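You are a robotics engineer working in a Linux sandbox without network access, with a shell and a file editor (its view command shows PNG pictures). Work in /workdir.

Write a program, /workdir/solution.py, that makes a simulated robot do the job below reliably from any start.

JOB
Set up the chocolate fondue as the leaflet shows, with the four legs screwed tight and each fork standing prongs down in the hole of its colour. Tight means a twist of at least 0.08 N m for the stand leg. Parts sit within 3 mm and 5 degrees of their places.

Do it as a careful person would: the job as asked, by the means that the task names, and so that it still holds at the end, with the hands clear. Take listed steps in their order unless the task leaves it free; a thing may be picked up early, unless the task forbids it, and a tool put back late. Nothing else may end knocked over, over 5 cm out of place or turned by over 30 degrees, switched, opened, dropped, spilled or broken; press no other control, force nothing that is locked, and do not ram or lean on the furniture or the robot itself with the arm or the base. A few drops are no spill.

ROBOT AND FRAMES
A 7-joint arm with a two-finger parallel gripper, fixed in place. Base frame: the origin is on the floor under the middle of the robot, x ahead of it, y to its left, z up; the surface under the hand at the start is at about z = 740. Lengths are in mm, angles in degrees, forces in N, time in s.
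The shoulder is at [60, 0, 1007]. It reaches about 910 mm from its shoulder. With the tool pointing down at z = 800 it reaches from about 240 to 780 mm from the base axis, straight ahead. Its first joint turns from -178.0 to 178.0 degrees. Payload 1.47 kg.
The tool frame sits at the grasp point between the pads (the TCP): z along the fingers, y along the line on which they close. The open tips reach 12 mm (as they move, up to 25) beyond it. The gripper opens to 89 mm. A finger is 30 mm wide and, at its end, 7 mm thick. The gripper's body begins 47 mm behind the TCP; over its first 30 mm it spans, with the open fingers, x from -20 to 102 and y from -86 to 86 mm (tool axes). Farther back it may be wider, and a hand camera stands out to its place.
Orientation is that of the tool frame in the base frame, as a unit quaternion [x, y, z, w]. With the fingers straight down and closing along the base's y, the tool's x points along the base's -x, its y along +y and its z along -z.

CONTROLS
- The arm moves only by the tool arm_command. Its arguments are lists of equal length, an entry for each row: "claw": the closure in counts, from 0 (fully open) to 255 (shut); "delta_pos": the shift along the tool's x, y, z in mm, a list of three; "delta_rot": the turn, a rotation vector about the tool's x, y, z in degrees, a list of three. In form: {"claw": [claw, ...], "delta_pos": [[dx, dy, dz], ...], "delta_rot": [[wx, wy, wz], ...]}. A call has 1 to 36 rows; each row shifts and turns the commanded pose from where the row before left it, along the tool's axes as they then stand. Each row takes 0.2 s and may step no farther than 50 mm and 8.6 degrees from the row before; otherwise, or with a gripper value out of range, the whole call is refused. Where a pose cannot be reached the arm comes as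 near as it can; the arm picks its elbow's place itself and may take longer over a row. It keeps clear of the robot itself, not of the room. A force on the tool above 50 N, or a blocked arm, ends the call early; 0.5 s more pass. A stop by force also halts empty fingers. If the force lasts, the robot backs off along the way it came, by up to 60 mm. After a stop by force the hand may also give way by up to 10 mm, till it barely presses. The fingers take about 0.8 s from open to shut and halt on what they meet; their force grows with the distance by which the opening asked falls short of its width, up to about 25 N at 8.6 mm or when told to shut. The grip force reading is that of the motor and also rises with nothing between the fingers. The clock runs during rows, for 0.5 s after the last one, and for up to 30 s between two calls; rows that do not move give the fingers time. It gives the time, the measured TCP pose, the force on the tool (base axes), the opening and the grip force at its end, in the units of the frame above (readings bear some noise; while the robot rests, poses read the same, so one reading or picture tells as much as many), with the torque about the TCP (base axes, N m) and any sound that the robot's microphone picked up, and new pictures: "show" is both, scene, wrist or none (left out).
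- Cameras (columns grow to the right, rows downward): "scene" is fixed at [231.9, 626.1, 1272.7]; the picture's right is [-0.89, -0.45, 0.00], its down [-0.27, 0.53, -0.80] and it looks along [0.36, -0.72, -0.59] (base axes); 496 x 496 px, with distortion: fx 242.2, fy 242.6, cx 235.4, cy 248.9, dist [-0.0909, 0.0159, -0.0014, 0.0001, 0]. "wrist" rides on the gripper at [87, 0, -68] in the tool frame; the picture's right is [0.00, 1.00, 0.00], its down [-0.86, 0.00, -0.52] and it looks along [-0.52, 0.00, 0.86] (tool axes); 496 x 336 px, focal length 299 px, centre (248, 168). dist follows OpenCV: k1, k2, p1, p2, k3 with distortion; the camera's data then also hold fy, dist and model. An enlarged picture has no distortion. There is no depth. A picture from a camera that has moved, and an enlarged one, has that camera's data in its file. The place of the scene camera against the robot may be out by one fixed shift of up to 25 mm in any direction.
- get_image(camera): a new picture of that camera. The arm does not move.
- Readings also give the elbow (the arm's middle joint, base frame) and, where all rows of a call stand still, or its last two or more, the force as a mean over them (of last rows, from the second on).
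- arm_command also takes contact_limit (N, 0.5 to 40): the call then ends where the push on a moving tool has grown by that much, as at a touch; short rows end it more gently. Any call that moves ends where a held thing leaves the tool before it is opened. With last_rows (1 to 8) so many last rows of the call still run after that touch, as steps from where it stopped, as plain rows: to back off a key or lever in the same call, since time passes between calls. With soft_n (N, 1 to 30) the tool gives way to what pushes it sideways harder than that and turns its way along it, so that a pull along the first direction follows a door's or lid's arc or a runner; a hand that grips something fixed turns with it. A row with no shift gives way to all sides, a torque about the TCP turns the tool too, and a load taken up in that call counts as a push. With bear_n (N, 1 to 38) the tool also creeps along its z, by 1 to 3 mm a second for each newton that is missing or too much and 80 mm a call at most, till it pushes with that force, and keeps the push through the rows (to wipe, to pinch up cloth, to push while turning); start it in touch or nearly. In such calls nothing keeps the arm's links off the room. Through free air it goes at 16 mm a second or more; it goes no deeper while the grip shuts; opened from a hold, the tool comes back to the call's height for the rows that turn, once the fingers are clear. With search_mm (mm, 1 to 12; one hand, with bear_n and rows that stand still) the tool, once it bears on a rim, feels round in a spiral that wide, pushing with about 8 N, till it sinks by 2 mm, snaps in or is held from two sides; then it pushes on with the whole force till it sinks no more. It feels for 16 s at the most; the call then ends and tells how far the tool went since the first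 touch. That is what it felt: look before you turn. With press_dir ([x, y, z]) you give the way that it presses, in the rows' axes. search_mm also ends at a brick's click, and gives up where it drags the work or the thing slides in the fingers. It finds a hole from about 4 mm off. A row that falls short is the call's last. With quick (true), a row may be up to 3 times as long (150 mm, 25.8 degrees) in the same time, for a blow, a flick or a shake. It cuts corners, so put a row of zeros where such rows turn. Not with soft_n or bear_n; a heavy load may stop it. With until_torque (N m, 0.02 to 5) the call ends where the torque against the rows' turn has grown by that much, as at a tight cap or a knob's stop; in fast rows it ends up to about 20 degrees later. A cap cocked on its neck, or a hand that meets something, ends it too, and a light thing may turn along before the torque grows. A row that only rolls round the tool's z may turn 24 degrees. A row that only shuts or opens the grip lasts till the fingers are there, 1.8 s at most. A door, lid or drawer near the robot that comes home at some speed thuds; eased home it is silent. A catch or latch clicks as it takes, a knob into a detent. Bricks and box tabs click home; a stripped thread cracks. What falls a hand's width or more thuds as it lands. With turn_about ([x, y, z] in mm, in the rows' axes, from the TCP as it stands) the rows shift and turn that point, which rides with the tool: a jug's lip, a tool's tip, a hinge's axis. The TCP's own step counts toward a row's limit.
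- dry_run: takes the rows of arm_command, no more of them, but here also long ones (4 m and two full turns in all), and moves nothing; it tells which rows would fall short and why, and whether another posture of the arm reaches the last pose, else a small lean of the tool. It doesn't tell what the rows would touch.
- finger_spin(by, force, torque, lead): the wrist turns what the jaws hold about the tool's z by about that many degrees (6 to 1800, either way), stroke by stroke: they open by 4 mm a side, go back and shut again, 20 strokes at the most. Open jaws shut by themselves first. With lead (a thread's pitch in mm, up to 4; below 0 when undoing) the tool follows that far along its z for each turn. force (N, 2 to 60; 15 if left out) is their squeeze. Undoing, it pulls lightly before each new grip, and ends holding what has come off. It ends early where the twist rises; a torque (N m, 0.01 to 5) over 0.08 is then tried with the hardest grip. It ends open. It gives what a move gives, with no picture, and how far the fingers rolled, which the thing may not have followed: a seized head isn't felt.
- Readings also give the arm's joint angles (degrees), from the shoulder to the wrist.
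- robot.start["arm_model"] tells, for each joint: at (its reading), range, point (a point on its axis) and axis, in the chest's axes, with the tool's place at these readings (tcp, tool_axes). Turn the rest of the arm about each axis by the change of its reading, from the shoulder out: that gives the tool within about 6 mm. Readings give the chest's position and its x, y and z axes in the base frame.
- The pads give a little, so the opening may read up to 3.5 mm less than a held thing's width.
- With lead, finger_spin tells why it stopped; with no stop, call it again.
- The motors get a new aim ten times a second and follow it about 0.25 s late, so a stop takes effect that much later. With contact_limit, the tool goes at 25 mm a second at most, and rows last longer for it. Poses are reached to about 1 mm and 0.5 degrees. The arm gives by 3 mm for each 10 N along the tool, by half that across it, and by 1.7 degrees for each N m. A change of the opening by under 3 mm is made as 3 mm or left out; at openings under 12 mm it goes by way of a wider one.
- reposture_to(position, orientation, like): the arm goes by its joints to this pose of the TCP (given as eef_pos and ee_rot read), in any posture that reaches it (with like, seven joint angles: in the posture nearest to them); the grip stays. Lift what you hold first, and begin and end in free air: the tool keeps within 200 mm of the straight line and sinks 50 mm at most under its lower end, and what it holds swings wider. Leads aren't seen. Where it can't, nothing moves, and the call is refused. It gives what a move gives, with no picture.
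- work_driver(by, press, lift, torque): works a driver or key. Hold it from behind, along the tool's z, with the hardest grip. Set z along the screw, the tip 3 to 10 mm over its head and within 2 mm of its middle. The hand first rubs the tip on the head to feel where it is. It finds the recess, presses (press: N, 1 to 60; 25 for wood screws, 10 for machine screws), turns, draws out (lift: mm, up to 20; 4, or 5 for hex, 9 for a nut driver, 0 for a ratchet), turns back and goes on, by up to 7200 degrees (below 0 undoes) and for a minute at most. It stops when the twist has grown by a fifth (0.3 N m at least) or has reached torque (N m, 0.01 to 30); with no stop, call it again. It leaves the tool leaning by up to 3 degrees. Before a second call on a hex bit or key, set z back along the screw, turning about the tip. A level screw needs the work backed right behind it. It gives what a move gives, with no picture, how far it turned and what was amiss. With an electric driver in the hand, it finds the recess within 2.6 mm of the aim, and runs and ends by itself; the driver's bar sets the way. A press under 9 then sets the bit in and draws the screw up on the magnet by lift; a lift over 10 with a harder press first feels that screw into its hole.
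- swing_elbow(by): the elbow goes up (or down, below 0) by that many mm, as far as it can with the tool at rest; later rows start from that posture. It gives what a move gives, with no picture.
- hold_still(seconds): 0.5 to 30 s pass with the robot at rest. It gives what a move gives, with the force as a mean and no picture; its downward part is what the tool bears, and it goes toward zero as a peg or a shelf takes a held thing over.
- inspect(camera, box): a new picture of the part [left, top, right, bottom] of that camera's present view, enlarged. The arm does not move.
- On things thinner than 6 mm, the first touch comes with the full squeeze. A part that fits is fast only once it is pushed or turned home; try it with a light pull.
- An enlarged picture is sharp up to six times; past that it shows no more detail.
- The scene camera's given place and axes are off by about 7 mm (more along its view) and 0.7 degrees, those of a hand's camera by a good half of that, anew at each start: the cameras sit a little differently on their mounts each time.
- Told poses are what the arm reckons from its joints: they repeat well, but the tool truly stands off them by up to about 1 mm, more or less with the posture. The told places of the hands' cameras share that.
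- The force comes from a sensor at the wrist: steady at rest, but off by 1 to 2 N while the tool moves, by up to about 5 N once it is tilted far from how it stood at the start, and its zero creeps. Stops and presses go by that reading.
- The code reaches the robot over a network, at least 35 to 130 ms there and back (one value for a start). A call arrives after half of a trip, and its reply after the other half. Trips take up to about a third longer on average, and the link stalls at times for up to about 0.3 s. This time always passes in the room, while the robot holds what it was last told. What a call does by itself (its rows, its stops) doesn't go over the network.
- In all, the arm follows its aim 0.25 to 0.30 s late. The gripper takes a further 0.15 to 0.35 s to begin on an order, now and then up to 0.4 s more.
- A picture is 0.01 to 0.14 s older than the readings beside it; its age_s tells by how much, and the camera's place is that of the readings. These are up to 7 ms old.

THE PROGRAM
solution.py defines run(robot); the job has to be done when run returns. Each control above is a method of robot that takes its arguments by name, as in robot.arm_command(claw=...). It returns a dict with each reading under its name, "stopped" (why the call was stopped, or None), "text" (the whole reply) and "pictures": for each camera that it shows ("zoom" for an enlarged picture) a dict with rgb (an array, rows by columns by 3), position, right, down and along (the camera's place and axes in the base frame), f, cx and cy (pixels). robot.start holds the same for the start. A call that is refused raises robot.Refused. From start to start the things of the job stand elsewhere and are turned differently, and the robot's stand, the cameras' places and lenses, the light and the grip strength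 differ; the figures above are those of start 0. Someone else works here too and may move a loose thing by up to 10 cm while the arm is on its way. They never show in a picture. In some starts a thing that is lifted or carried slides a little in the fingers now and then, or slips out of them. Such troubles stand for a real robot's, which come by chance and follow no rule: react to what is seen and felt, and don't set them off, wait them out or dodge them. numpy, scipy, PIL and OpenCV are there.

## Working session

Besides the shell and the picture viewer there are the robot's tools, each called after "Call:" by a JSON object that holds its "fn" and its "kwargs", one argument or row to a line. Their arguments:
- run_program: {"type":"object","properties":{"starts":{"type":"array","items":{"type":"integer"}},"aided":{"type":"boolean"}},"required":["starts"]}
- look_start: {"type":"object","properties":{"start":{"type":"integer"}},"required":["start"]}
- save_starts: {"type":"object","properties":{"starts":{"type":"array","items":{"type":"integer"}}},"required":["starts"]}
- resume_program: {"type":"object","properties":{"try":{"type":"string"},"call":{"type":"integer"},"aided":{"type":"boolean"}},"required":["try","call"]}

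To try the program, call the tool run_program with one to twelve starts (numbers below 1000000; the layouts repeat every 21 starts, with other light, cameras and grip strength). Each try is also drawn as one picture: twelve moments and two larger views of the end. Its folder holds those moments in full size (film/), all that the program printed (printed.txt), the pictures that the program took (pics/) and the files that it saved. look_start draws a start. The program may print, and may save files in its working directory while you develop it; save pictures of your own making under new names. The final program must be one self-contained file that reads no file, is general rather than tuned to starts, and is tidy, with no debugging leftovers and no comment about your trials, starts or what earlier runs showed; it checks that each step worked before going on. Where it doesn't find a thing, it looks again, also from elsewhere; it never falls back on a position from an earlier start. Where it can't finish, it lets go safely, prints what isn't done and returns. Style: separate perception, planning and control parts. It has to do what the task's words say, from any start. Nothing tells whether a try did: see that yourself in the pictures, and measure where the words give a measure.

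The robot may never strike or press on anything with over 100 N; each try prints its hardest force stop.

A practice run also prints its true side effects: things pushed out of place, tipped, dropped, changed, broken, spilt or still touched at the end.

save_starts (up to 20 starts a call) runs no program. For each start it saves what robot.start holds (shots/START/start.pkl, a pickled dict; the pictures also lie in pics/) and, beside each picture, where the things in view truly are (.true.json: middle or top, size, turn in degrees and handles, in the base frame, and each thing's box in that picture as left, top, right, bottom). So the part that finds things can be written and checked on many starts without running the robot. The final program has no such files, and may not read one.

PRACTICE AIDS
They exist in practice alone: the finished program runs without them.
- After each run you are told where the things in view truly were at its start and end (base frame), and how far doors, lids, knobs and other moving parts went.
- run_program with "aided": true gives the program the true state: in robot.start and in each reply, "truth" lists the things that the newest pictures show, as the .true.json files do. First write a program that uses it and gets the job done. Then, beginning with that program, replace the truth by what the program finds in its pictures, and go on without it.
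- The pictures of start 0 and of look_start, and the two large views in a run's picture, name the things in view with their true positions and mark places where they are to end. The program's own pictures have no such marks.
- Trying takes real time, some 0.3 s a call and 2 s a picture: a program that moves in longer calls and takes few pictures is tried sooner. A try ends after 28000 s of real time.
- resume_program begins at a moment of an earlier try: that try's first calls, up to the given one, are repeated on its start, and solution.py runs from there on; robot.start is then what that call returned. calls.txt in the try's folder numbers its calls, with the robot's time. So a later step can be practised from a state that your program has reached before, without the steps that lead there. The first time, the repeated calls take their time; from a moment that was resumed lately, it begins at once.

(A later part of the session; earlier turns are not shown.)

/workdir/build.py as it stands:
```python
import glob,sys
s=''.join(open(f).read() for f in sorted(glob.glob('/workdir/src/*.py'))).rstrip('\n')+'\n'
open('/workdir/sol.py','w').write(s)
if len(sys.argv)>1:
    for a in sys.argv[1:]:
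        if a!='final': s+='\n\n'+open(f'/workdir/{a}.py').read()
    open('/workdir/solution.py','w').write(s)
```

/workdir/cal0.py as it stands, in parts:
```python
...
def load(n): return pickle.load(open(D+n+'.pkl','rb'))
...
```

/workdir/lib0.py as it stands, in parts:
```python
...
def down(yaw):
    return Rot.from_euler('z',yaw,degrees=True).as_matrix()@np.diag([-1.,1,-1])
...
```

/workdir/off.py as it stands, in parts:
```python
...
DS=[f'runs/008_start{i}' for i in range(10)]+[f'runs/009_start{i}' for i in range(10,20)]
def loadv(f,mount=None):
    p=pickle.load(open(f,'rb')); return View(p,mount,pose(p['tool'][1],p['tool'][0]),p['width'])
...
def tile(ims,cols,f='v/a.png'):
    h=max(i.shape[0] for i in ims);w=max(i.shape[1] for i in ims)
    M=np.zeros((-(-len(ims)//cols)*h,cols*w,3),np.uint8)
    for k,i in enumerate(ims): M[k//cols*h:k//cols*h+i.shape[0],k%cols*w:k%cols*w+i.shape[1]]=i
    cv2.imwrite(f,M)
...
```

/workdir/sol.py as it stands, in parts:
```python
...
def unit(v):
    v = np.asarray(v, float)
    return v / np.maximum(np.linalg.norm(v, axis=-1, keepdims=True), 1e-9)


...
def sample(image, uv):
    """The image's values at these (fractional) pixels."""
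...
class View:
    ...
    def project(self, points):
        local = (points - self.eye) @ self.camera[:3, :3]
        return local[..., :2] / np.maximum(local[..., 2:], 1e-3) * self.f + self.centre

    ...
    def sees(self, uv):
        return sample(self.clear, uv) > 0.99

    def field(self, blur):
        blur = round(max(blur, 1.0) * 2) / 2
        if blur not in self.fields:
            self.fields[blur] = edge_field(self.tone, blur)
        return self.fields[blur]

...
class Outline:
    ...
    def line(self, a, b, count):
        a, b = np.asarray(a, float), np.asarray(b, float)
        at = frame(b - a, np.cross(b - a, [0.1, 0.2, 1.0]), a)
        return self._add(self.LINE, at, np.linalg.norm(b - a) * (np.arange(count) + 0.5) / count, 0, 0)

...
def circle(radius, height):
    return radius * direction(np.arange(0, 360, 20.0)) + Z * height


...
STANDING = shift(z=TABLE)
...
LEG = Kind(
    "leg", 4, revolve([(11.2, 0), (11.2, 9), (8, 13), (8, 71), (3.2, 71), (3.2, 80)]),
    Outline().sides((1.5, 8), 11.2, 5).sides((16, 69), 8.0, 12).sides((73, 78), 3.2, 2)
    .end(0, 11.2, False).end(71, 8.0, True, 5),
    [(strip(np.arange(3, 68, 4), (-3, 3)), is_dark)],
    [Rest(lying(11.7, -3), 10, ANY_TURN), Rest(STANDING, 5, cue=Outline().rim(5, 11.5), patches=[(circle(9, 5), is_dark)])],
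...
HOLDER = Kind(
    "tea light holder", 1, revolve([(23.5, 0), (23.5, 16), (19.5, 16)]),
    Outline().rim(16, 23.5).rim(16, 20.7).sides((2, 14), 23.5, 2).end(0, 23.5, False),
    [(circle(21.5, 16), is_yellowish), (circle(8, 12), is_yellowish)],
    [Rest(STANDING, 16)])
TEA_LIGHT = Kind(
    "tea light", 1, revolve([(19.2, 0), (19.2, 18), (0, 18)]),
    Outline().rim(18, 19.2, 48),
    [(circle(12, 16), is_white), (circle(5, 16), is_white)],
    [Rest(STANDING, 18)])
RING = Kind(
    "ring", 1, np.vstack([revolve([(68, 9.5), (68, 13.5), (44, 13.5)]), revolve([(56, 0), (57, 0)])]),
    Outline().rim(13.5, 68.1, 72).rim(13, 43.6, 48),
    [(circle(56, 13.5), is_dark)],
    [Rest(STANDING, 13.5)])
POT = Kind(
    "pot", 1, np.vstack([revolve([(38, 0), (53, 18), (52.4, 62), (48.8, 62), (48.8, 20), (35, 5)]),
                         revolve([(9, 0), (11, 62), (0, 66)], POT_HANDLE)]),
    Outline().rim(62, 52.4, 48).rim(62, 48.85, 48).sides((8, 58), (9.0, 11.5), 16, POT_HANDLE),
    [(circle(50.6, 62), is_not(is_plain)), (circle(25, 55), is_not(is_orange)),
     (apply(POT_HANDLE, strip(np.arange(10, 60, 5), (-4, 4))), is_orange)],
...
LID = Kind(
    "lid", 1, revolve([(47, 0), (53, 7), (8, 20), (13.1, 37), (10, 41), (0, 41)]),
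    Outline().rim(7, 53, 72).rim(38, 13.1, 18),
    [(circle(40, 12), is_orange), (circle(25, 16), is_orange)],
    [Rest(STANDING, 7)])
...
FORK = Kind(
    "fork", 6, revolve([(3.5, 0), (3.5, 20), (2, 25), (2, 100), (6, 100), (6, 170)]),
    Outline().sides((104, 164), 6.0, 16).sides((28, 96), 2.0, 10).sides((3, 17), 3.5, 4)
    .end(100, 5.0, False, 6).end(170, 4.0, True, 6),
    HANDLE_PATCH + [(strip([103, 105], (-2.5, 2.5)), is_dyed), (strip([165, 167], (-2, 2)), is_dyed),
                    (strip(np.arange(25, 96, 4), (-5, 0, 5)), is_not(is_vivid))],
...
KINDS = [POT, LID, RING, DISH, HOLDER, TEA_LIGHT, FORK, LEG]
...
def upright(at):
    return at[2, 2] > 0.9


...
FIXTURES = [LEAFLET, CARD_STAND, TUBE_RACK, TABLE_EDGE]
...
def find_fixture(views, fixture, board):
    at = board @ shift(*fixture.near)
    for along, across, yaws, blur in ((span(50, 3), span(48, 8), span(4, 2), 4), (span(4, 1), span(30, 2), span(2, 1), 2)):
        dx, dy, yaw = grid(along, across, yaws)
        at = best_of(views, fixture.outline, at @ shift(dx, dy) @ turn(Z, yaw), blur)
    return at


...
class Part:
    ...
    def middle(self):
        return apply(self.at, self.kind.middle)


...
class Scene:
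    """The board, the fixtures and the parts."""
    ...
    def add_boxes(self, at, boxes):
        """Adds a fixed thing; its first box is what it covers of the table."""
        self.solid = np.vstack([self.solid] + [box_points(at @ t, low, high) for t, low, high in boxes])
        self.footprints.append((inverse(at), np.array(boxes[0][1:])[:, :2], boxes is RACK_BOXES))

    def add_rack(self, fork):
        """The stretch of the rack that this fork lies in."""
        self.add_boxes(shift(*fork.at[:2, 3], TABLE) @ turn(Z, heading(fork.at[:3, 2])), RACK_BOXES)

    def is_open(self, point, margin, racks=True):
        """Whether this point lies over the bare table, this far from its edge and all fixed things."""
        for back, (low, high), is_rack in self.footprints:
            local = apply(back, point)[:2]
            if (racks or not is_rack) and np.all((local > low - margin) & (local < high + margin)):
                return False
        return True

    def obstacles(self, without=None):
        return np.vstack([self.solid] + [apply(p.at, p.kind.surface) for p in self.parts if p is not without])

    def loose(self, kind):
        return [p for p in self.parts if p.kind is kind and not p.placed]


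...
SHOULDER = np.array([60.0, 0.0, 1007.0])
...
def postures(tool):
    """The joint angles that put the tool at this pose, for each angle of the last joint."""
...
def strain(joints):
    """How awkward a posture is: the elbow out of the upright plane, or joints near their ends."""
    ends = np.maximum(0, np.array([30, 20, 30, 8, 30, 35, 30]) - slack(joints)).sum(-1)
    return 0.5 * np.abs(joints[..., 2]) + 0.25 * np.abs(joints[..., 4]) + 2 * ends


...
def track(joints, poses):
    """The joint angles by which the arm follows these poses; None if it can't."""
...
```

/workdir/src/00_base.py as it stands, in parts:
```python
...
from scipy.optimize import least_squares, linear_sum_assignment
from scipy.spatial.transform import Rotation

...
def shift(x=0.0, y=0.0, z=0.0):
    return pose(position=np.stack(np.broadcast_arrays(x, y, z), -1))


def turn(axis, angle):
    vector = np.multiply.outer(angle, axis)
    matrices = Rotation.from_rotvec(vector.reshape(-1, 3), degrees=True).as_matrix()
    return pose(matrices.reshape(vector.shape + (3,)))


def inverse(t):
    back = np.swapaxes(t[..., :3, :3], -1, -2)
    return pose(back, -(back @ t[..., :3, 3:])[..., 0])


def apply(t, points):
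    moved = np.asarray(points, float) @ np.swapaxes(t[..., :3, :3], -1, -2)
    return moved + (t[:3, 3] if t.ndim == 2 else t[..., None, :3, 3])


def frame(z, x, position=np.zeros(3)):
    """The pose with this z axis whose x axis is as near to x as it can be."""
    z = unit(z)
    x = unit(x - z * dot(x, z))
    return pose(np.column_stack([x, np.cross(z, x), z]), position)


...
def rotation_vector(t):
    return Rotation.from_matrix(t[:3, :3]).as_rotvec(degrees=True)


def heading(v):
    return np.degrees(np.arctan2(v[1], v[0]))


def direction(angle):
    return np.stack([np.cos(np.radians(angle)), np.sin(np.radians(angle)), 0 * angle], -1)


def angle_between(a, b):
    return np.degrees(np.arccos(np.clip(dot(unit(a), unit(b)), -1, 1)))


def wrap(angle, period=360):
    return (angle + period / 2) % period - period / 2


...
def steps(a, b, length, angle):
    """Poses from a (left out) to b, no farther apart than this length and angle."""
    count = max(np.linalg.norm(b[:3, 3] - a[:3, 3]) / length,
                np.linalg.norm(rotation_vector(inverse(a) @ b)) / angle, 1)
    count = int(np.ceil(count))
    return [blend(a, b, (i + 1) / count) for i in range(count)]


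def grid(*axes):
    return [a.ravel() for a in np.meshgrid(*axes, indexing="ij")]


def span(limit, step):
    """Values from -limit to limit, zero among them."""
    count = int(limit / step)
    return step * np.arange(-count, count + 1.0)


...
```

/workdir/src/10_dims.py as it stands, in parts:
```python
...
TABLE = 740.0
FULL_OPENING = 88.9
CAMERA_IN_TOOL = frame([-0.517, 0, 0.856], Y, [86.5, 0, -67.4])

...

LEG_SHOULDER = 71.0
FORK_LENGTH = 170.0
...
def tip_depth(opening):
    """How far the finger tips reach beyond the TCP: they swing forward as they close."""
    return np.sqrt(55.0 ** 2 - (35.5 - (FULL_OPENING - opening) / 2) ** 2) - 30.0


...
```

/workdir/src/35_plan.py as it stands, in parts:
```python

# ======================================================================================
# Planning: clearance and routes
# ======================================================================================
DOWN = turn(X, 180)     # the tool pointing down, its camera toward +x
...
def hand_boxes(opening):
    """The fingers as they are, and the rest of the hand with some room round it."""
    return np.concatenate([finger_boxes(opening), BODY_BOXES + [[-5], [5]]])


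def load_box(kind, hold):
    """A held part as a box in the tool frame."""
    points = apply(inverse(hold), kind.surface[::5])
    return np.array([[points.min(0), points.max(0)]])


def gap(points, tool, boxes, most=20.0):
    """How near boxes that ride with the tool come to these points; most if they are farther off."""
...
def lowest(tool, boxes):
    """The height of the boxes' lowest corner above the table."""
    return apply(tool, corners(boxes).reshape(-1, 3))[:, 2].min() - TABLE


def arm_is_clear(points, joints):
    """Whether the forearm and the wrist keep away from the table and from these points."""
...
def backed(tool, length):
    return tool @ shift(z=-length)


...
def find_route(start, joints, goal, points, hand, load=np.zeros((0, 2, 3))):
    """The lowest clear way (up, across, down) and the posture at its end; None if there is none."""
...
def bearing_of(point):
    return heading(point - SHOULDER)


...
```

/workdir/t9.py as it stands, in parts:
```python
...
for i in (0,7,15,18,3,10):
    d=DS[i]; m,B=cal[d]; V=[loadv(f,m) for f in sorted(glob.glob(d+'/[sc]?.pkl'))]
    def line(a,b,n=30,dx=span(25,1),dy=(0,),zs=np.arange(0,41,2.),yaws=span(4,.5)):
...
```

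View /workdir/v/a.png

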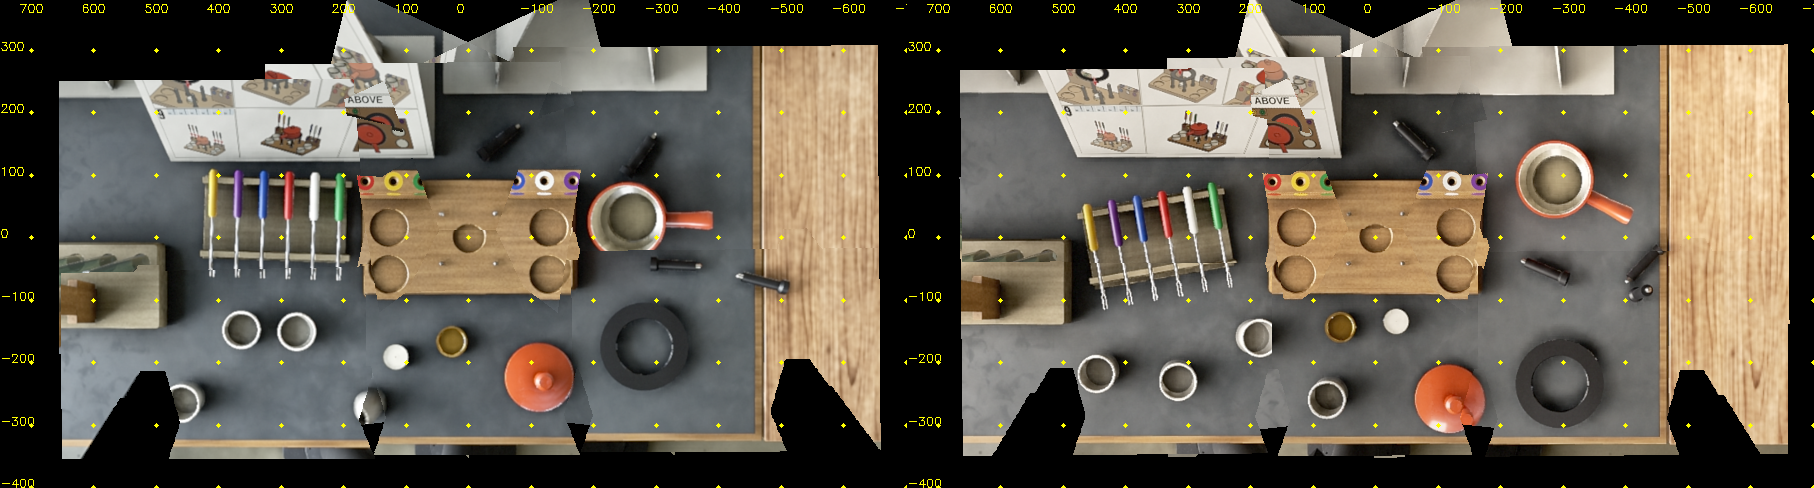

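```bash
cd /workdir && python3 - <<'EOF'
s=open('src/35_plan.py').read()
i=s.index("# ======================================================================================\n# Planning: grasps and transfers")
open('src/35_plan.py','w').write(s[:i].rstrip('\n')+'\n')
EOF
cat > src/37_grasp.py <<'EOF'


# ======================================================================================
# Planning: grasps and transfers
# ======================================================================================

APPROACH = 70.0         # how far from a part the hand stops to look at it
ANY_SPIN = np.arange(0, 360, 15.0)
LEANS = (0, 8, -8, 16, -16, 25, -25, 35, -35)


@dataclass(eq=False)
class Grasp:
    hold: np.ndarray        # the tool's pose in the part's frame
    width: float            # of the part between the pads
    opening: float          # with which the fingers come
    cost: float
    skew: np.ndarray = field(default_factory=pose)      # how the closing fingers turn the part

    def entry(self, at):
        return at @ self.skew @ self.hold


def grasps_from_above(width, room, tip_height, bite, radius=0.0, leans=LEANS, cost=0.0):
    """Grasps on an upright part, across its middle or, with a radius, on its wall.

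    The pads cover `bite` of it, and their lowest corner stays at tip_height.
    """
    for yaw, lean, flip in itertools.product(ANY_SPIN, leans, (0, 180) if radius else (0,)):
        sine, cosine = abs(np.sin(np.radians(lean))), np.cos(np.radians(lean))
        centre = turn(Z, yaw) @ shift(0, radius, tip_height + bite) @ turn(Z, flip) @ turn(Y, lean) @ DOWN
        beyond = (bite - 15 * sine) / cosine
        if beyond > 3:
            yield Grasp(backed(centre, tip_depth(width) - beyond), width, width + room, cost + 1.5 * abs(lean))


def grasps_on_rod(width, room, height, below, leans, rolls, skews=(0,)):
    """Grasps at this height of a rod that lies, with the tips at most `below` under its axis.

    The tool leans along the rod, is rolled about it, and may come skew to it.
    """
    axis = np.outer(span(40, 0.5), Z)
    for lean, roll, skew, flip in itertools.product(leans, rolls, skews, (0, 180)):
        opening = width + room + 0.6 * abs(skew)
        turned = turn(Z, roll) @ turn(Y, 90 + lean) @ turn(Z, flip)
        corner = 15 * abs(turned[0, 0]) + (opening / 2 + 7) * abs(turned[0, 1])
        tips = turned @ shift(z=(below - corner) / turned[0, 2])
        local = apply(inverse(tips), axis)
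        touching = axis[(np.abs(local[:, 0]) < 15) & (local[:, 2] < 0), 2]
        cover = tips[0, 3] / np.cos(np.radians(roll)) + 15 * abs(np.sin(np.radians(lean)))
        if cover > 2.5:
            yield Grasp(backed(shift(z=height - touching.mean()) @ tips, tip_depth(width)), width, opening,
                        abs(roll) + 3 * abs(skew) + 10 * max(6 - cover, 0),
                        shift(z=height) @ turn(X, skew) @ shift(z=-height))


def grasps_for(part):
    kind = part.kind
    if kind is FORK:
        below = min(apply(part.at, 125 * Z)[2] - TABLE - 1.5, 11)
        return [*grasps_on_rod(12, 12, 125, below, span(48, 6), span(30, 7.5))]
    if kind is LEG and not upright(part.at):
        return [*grasps_on_rod(16, 12, 57, 7.2, span(50, 10), span(12, 6)),
                *grasps_on_rod(16, 12, 45, 7.6, span(50, 10), span(8, 8), (-40, -25, 25, 40))]
    if kind is LEG:
        return [*grasps_from_above(16, 14, 47, 22, leans=(0, 15, -15, 30, -30, 45, -45))]
    if kind is HOLDER:
        return [*grasps_from_above(47, 14, 8.5, 7.5)]
    if kind is TEA_LIGHT:
        return [*grasps_from_above(38.4, 14, 11, 7)]
    if kind is RING:
        return [*grasps_from_above(27, 14, 3, 10.5, 54.5)]
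    if kind is POT:
        return [*grasps_from_above(6, 16, 34, 28, 49.5)]
    if kind is LID:
        return [*grasps_from_above(26, 16, 25, 16)]
    return [*grasps_from_above(55.4, 14, 15, 17), *grasps_from_above(8, 14, 15, 17, 23.7, cost=15)]


def spun(at, spins=ANY_SPIN):
    """The poses that a part has when it is turned about its own axis."""
    return list(at @ turn(Z, np.asarray(spins, float)))


def free_spots(scene, part, count=3):
    """Roomy places on the table within easy reach, for putting a part down."""
    points = scene.obstacles(without=part)[::5, :2]
    radius, bearing = grid(np.arange(340, 640, 20.0), bearing_of(scene.board[:3, 3]) + span(66, 3))
    spots = radius[:, None] * direction(bearing) + SHOULDER * [1, 1, 0]
    room = cKDTree(points).query(spots[:, :2])[0]
    cost = 0.25 * np.abs(radius - 480) + 0.05 * np.linalg.norm(spots[:, :2] - part.middle[:2], axis=1) - np.minimum(room, 100)
    chosen = []
    for spot in spots[np.argsort(cost)]:
        on_mat = apply(inverse(scene.board), spot)[1] > MAT_END + 60
        if on_mat and scene.is_open(spot, 45) and all(np.linalg.norm(spot - other) > 70 for other in chosen):
            chosen.append(spot)
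            if len(chosen) == count:
                break
    return chosen


def resting_places(scene, part, rest, headings=(0,)):
    """Poses in which the part rests on the table in this way, turned by these angles from the robot's bearing."""
    points = cKDTree(scene.obstacles(without=part))
    centred = shift(*-apply(rest, part.kind.middle)[:2]) @ rest
    places = [shift(*spot) @ turn(Z, bearing_of(spot) + angle) @ centred
              for spot in free_spots(scene, part, 5) for angle in headings]
    rooms = [points.query(apply(at, part.kind.surface[::7]), distance_upper_bound=40)[0].min() for at in places]
    ends = [apply(at, np.outer(part.kind.box[:, 2], Z)) for at in places]
    return [at for at, room, both in zip(places, rooms, ends) if room > 15 and all(scene.is_open(e, 25) for e in both)]


@dataclass
class Transfer:
    grasp: Grasp
    posture: np.ndarray     # of the arm as it takes the part
    target: np.ndarray      # the part's pose at the end


class Planner:
    """Chooses how to take one part and how to put it down."""

    def __init__(self, scene, part):
        self.part, self.points = part, scene.obstacles(without=part)
        self.tree, self.stances = cKDTree(self.points), {}

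    def stance(self, tool, opening, rise):
        """The cost and posture of a tool that comes down by rise and leaves along its axis."""
        key = (*np.round(tool[:3].ravel(), 2), opening, rise)
        if key not in self.stances:
            self.stances[key] = self.rate(tool, opening, rise)
        return self.stances[key]

    def rate(self, tool, opening, rise):
        boxes = hand_boxes(opening)
        found = postures(tool) if lowest(tool, boxes) > 0.8 else []
        if not len(found):
            return np.inf, None
        near = self.points[self.tree.query_ball_point(backed(tool, 90)[:3, 3], 220)]
        ways = ([backed(tool, length) for length in np.linspace(0, APPROACH, 4)]
                + [shift(z=height) @ tool for height in np.arange(rise, 0, -25)])
        room = 10.0
        for way in ways:
            room = gap(near, way, boxes, room)
            if room < 1.2 or lowest(way, boxes) < 0.8:
                return np.inf, None
        for joints in found[np.argsort(strain(found))][:60:6]:
            if arm_is_clear(self.points[::7], joints):
                return strain(joints) + 0.6 * (10 - room) ** 2, joints
        return np.inf, None

    def picks(self, grasps):
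        """(cost, grasp, posture) for the grasps that can be made, the best first."""
        own, found = apply(self.part.at, self.part.kind.surface), []
        for grasp in grasps:
            tool = grasp.entry(self.part.at)
            cost, joints = self.stance(tool, grasp.opening, 0)
            if joints is not None and gap(own, tool, hand_boxes(grasp.opening), 3) > 2:
                found.append((cost + grasp.cost, grasp, joints))
        return sorted(found, key=lambda pick: pick[0])

    def placings(self, grasp, start, targets, rise):
        """(cost, target) for the targets at which a part that is held so can be put down."""
        for target in targets:
            tool = target @ grasp.hold
            arc = turn(Z, bearing_of(tool[:3, 3]) - bearing_of(start[:3, 3]))
            cost = self.stance(tool, grasp.width + RELEASE, rise)[0]
            if cost < np.inf:
                yield cost + 0.15 * np.linalg.norm(rotation_vector(inverse(arc @ start) @ tool)), target

    def carry(self, grasp, start, joints, target, rise):
        """The route that brings the held part to `rise` above the target, if it can go on down from there."""
        tool = target @ grasp.hold
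        route = find_route(start, joints, shift(z=rise) @ tool, self.points, hand_boxes(grasp.width),
                           load_boxes(self.part.kind, grasp.hold))
        path = route and track(route[1], steps(shift(z=rise + 0.1) @ tool, tool, 20, 7)
                               + steps(tool, backed(tool, APPROACH), 20, 7))
        return route[0] if path and all(arm_is_clear(self.points[::7], q) for q in path) else None

    def transfer(self, grasps, targets, rise, limit=np.inf):
        """The best way to move the part to one of the targets; None if there is none within the limit of cost."""
        options, best = [], limit
        for cost, grasp, joints in self.picks(grasps):
            if cost > best or len(options) > 600:
                break
            for more, target in self.placings(grasp, grasp.entry(self.part.at), targets, rise):
                options.append((cost + more, Transfer(grasp, joints, target)))
                best = min(best, cost + more + 20)
        for cost, plan in sorted(options, key=lambda option: option[0])[:30]:
            start = plan.grasp.entry(self.part.at)
            reached = track(plan.posture, steps(start, backed(start, APPROACH), 20, 7))
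            if cost < limit and reached and self.carry(plan.grasp, start, plan.posture, plan.target, rise):
                plan.cost = cost
                return plan
        return None
EOF
python3 - <<'EOF'
import re
def sub(f,a,b):
    s=open(f).read(); assert a in s,(f,a); open(f,'w').write(s.replace(a,b))
sub('src/00_base.py','from scipy.spatial.transform','from scipy.spatial import cKDTree\nfrom scipy.spatial.transform')
sub('src/10_dims.py','LEG_SHOULDER = 71.0','MAT_END = -450.0\n\nLEG_SHOULDER = 71.0')
sub('src/10_dims.py','CAMERA_IN_TOOL =','RELEASE = 9.0           # how much wider than a part the fingers open to let it go\nCAMERA_IN_TOOL =')
sub('src/35_plan.py','''def load_box(kind, hold):
    """A held part as a box in the tool frame."""
    points = apply(inverse(hold), kind.surface[::5])
    return np.array([[points.min(0), points.max(0)]])
''','''def load_boxes(kind, hold):
    """A held part as a few boxes in the tool frame."""
    points = apply(inverse(hold), kind.surface)
    pieces = np.array_split(points[np.argsort(points[:, np.argmax(np.ptp(points, axis=0))])], 5)
    return np.array([[piece.min(0) - 1, piece.max(0) + 1] for piece in pieces])
''')
EOF
cat > t11.py <<'EOF'
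from off import *
import sys
cal=pickle.load(open('cal.pkl','rb')); F={**pickle.load(open('found0.pkl','rb')),**pickle.load(open('found10.pkl','rb'))}
def scene_of(i):
    d=DS[i]; m,B=cal[d]; B=B.copy(); B[2,3]=TABLE; V=[loadv(f,m) for f in sorted(glob.glob(d+'/s?.pkl'))]; S=Scene(B)
    for f in FIXTURES: S.add_boxes(find_fixture(V,f,B),f.boxes)
    for k in KINDS:
        S.parts+=[Part(k,at) for s,at in F[d][k.name][:k.count] if s>(.33 if k is LEG else .4)]
    for p in S.loose(FORK): S.add_rack(p)
    return S
def desc(pl,part):
    if pl is None: return '-'
    g=pl.grasp; z=g.hold[:3,2]; t=(pl.target@g.hold)
    return 'c%d ln%d rl%d sk%d cam%+d tilt%d'%(pl.cost,round(-np.degrees(np.arcsin(z[2]))),round(np.degrees(np.arctan2(z[1],z[0]))),rotation_vector(g.skew)[0],np.sign(g.hold[2,0]),angle_between(t[:3,2],-Z))
if __name__=='__main__':
  for i in range(int(sys.argv[1]),int(sys.argv[2])):
    S=scene_of(i); line=''
    for p in S.loose(LEG):
        t0=time.time(); P=Planner(S,p); G=grasps_for(p)
        pl=P.transfer(G,[t for at in resting_places(S,p,STANDING)[:3] for t in spun(at,ANY_SPIN[::2])],15,200); tag='S'
        if pl is None: tag='L'; pl=P.transfer(G,[t for at in resting_places(S,p,LEG.rests[0].pose,(180,120,240))[:4] for t in spun(at,(0,))],15)
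        line+=' |%d,%d %s %s %.0fs'%(np.linalg.norm((p.middle-SHOULDER)[:2]),wrap(heading(p.at[:3,2])-bearing_of(p.middle)),tag,desc(pl,p),time.time()-t0)
    print(i,line,flush=True)
EOF
python3 build.py && (python3 t11.py 0 10 > /tmp/a.txt 2>&1 & python3 t11.py 10 20 > /tmp/b.txt 2>&1; wait; cat /tmp/a.txt /tmp/b.txt)
```

```text
0  |630,-59 S c40 ln20 rl0 sk0 cam+1 tilt70 3s |692,119 S c36 ln40 rl0 sk0 cam-1 tilt50 3s |760,-14 L c40 ln-20 rl0 sk0 cam+1 tilt17 2s |737,-45 L c22 ln-20 rl0 sk0 cam-1 tilt17 1s
1  |645,-49 S c34 ln10 rl0 sk0 cam+1 tilt80 2s |736,-64 L c116 ln-50 rl-12 sk0 cam+1 tilt48 1s |660,61 S c69 ln10 rl0 sk0 cam+1 tilt80 3s |875,5 L - 0s
2  |615,-15 S c48 ln10 rl0 sk0 cam+1 tilt80 3s |753,-54 L c39 ln-30 rl0 sk0 cam+1 tilt27 2s |548,6 S c88 ln10 rl6 sk0 cam+1 tilt80 3s |583,-63 S c35 ln20 rl0 sk0 cam+1 tilt70 3s
3  |517,47 S c67 ln10 rl0 sk0 cam+1 tilt80 3s |544,-20 S c40 ln20 rl0 sk0 cam+1 tilt70 4s |520,18 S c61 ln10 rl6 sk0 cam+1 tilt80 3s |725,-30 L c17 ln-10 rl0 sk0 cam+1 tilt7 1s
4  |702,-68 S c63 ln10 rl6 sk0 cam+1 tilt80 2s |639,-105 S c33 ln50 rl0 sk0 cam-1 tilt40 3s |582,-124 S c41 ln30 rl0 sk0 cam+1 tilt60 4s |750,-118 L c141 ln10 rl8 sk24 cam-1 tilt15 2s
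5  |731,-126 S c35 ln50 rl0 sk0 cam-1 tilt40 3s |435,5 S c25 ln30 rl0 sk0 cam+1 tilt60 2s |540,-93 S c33 ln50 rl0 sk0 cam-1 tilt40 3s
6  |584,154 S c38 ln50 rl0 sk0 cam-1 tilt40 11s |742,-115 L - 1s |809,-175 L c56 ln20 rl-6 sk0 cam-1 tilt23 18s |626,-167 S c25 ln50 rl0 sk0 cam-1 tilt40 3s
7  |577,146 S c37 ln10 rl0 sk0 cam+1 tilt80 8s |723,8 L c31 ln-10 rl0 sk0 cam+1 tilt7 1s |606,127 S c35 ln40 rl0 sk0 cam-1 tilt50 3s |670,-21 L - 1s
8  |566,-172 S c17 ln50 rl0 sk0 cam-1 tilt40 2s |732,-154 S c36 ln40 rl0 sk0 cam-1 tilt50 3s |525,82 S c32 ln50 rl0 sk0 cam-1 tilt40 3s |668,-153 S c37 ln20 rl0 sk0 cam+1 tilt70 8s
9  |561,-119 S c37 ln50 rl0 sk0 cam-1 tilt40 3s |665,-69 S c50 ln10 rl0 sk0 cam+1 tilt80 3s |594,138 S c41 ln10 rl0 sk0 cam+1 tilt80 4s |658,-14 L - 1s
10  |670,-3 S c1 ln90 rl-150 sk0 cam+0 tilt0 1s |755,52 L - 2s |712,176 L c91 ln0 rl0 sk-24 cam-1 tilt2 1s |620,91 S c39 ln40 rl0 sk0 cam-1 tilt50 3s
11  |689,111 S c48 ln10 rl0 sk0 cam+1 tilt80 2s |770,-172 S c73 ln20 rl-6 sk0 cam+1 tilt70 3s |592,-22 S c46 ln10 rl0 sk0 cam+1 tilt80 3s |484,47 S c36 ln50 rl0 sk0 cam-1 tilt40 4s
12  |741,-168 S c100 ln10 rl0 sk0 cam+1 tilt80 1s |833,115 S c106 ln40 rl0 sk-24 cam-1 tilt50 1s |618,115 S c34 ln30 rl0 sk0 cam+1 tilt60 3s |625,-13 L - 1s
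13  |774,38 L c103 ln-30 rl0 sk24 cam+1 tilt27 1s |824,41 L c59 ln-40 rl-6 sk0 cam+1 tilt37 1s |673,136 S c37 ln10 rl0 sk0 cam+1 tilt80 4s |558,-131 S c40 ln40 rl0 sk0 cam-1 tilt50 4s
14  |631,9 L - 1s |771,19 L c124 ln-30 rl0 sk24 cam+1 tilt27 1s |488,-151 L c5 ln0 rl0 sk0 cam-1 tilt2 24s |775,92 L - 21s
15  |509,-112 S c40 ln50 rl0 sk0 cam-1 tilt40 4s |618,-28 S c43 ln10 rl0 sk0 cam+1 tilt80 3s |720,27 L c18 ln-10 rl0 sk0 cam+1 tilt7 1s |788,-12 L c32 ln-40 rl0 sk0 cam-1 tilt37 1s
16  |733,-132 S c34 ln30 rl0 sk0 cam+1 tilt60 3s |668,-151 S c39 ln20 rl0 sk0 cam+1 tilt70 5s |785,-22 L - 0s |580,-86 S c28 ln30 rl0 sk0 cam+1 tilt60 3s
17  |598,71 S c29 ln30 rl0 sk0 cam+1 tilt60 2s |799,-144 S c53 ln20 rl0 sk0 cam+1 tilt70 4s |796,-162 S c154 ln30 rl0 sk24 cam+1 tilt60 5s |687,42 S c86 ln10 rl-12 sk0 cam+1 tilt80 1s
18  |715,-81 L - 5s |753,39 L c27 ln-30 rl0 sk0 cam+1 tilt27 1s |466,-164 S c32 ln40 rl0 sk0 cam-1 tilt50 7s |719,19 L c18 ln-10 rl0 sk0 cam+1 tilt7 1s
19  |715,107 S c35 ln40 rl0 sk0 cam-1 tilt50 2s |622,-98 S c40 ln20 rl0 sk0 cam+1 tilt70 3s |845,-170 S c119 ln40 rl-12 sk0 cam-1 tilt50 1s |564,-152 S c40 ln50 rl0 sk0 cam-1 tilt40 12s
```

```bash
cd /workdir && cat > t12.py <<'EOF'
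from t11 import *
ims=[]
for a in sys.argv[1:]:
    i,j=map(int,a.split(':')); S=scene_of(i); p=S.loose(LEG)[j]; d=DS[i]; m,B=cal[d]
    V=[loadv(f,m) for f in sorted(glob.glob(d+'/[sc]?.pkl'))]; c=apply(inverse(B),p.middle)
    x,y=np.meshgrid(c[0]+np.arange(150,-150,-1.),c[1]+np.arange(150,-150,-1.),indexing='ij'); P=apply(B,np.dstack([x,y,0*x+10]))
    v=min([v for v in V if v.sees(v.project(p.middle[None]))[0]],key=lambda v:np.linalg.norm(v.eye[:2]-p.middle[:2]))
    im=(255*(sample(v.rgb,v.project(P))/255)**0.6).astype(np.uint8)[:,:,::-1].copy()
    def px(q): q=apply(inverse(B),q); return (int(150-(q[1]-c[1])),int(150-(q[0]-c[0])))
    for q in S.obstacles(p)[::9]: cv2.circle(im,px(q),0,(0,255,255),-1)
    cv2.arrowedLine(im,px(p.at[:3,3]),px(apply(p.at,80*Z)),(0,255,0),1)
    cv2.line(im,px(p.middle),px(p.middle+60*unit(SHOULDER-p.middle)),(0,0,255),1); cv2.putText(im,a+' %d,%d'%tuple(c[:2]),(2,12),0,.5,(255,255,255))
    PP=Planner(S,p); pk=PP.picks(grasps_for(p)); print(a,len(pk),[int(k[0]) for k in pk[:4]],len(resting_places(S,p,LEG.rests[0].pose,(180,120,240))))
    ims.append(im)
tile(ims,5)
EOF
python3 t12.py 1:3 6:1 7:3 9:3 10:1 12:3 14:0 14:3 16:2 18:0
```

```text
1:3 0 [] 6
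6:1 0 [] 10
7:3 0 [] 7
9:3 0 [] 10
10:1 2 [59, 141] 8
12:3 0 [] 11
14:0 0 [] 5
14:3 24 [54, 58, 61, 66] 7
16:2 0 [] 11
18:0 6 [14, 17, 114, 114] 8
```

View /workdir/v/a.png

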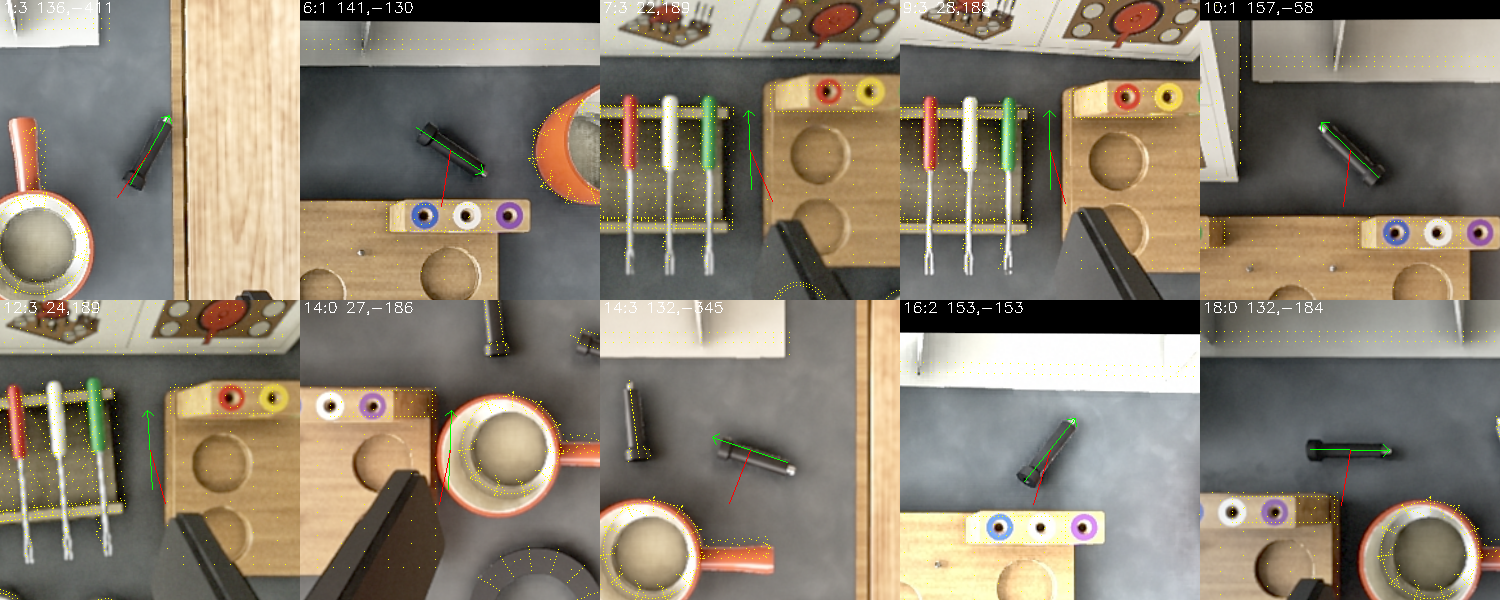

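```bash
cd /workdir && cat > t13.py <<'EOF'
from t11 import *
import sol
for a in sys.argv[1:]:
    i,j=map(int,a.split(':')); S=scene_of(i); p=S.loose(LEG)[j]; PP=Planner(S,p); pk=PP.picks(grasps_for(p))
    T=resting_places(S,p,LEG.rests[0].pose,(180,120,240))[:4]
    for c,g,q in pk[:3]:
        st=g.entry(p.at); pl=sorted(PP.placings(g,st,T,15),key=lambda x:x[0])
        print(a,int(c),q.round(),[int(x[0]) for x in pl],'back',track(q,steps(st,backed(st,70),20,7)) is not None,'up',[track(q,steps(st,shift(z=h)@st,20,7)) is not None for h in (40,100,140)],[round(gap(PP.points,shift(z=h)@st,hand_boxes(g.width)),1) for h in (0,40,100,140)],
          [PP.carry(g,st,q,x[1],15) is not None for x in pl])
EOF
python3 t13.py 10:1 14:3 18:0 14:2
```

```text
10:1 59 [ 37.  66.  -0.  52.  14.  49. -63.] [18, 30, 31, 62] back True up [True, True, True] [np.float64(1.9), np.float64(1.8), np.float64(1.0), np.float64(1.1)] [False, False, False, False]
10:1 141 [ 36.  75.   3.  33.   3.  65. -81.] [12, 26, 29, 54] back True up [True, False, False] [np.float64(2.6), np.float64(14.6), 20.0, 20.0] [False, False, False, False]
14:3 54 [22. 75.  7. 33.  1. 60. 84.] [14, 17, 22, 23] back True up [True, False, False] [np.float64(6.3), 20.0, 20.0, 20.0] [False, False, False, False]
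14:3 58 [ 22.  75.   7.  33.   1.  60. -96.] [22, 23, 30, 55] back True up [True, False, False] [np.float64(5.6), 20.0, 20.0, 20.0] [False, False, False, False]
14:3 61 [27. 74. -1. 36. -2. 58. 90.] [9, 18, 24, 26] back True up [True, False, False] [np.float64(4.6), 20.0, 20.0, 20.0] [False, False, False, False]
18:0 14 [ -10.   72.   -1.   36.    4.   73. -102.] [7, 14, 14, 26] back True up [True, False, False] [np.float64(5.3), 20.0, 20.0, 20.0] [False, False, False, False]
18:0 17 [-10.  72.  -1.  36.   4.  73.  78.] [7, 26, 57, 61] back True up [True, False, False] [np.float64(4.9), 20.0, 20.0, 20.0] [False, False, False, False]
18:0 114 [ -10.   71.   -1.   39.    4.   71. -126.] [11, 18, 18, 27] back True up [True, False, False] [np.float64(4.3), 20.0, 20.0, 20.0] [False, False, False, False]
14:2 0 [  3.  19.   0. 130.   3.  28. -33.] [4, 6, 15, 15] back True up [True, True, True] [20.0, 20.0, 20.0, 20.0] [True, True, True, True]
14:2 2 [  4.  23.   2. 121.  -6.  42. -24.] [4, 8, 17, 18] back True up [True, True, True] [20.0, 20.0, 20.0, 20.0] [True, True, True, True]
14:2 2 [  8.  29.  -1. 111.  -8.  56. -21.] [4, 9, 18, 19] back True up [True, True, True] [20.0, 20.0, 20.0, 20.0] [True, True, True, True]
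```

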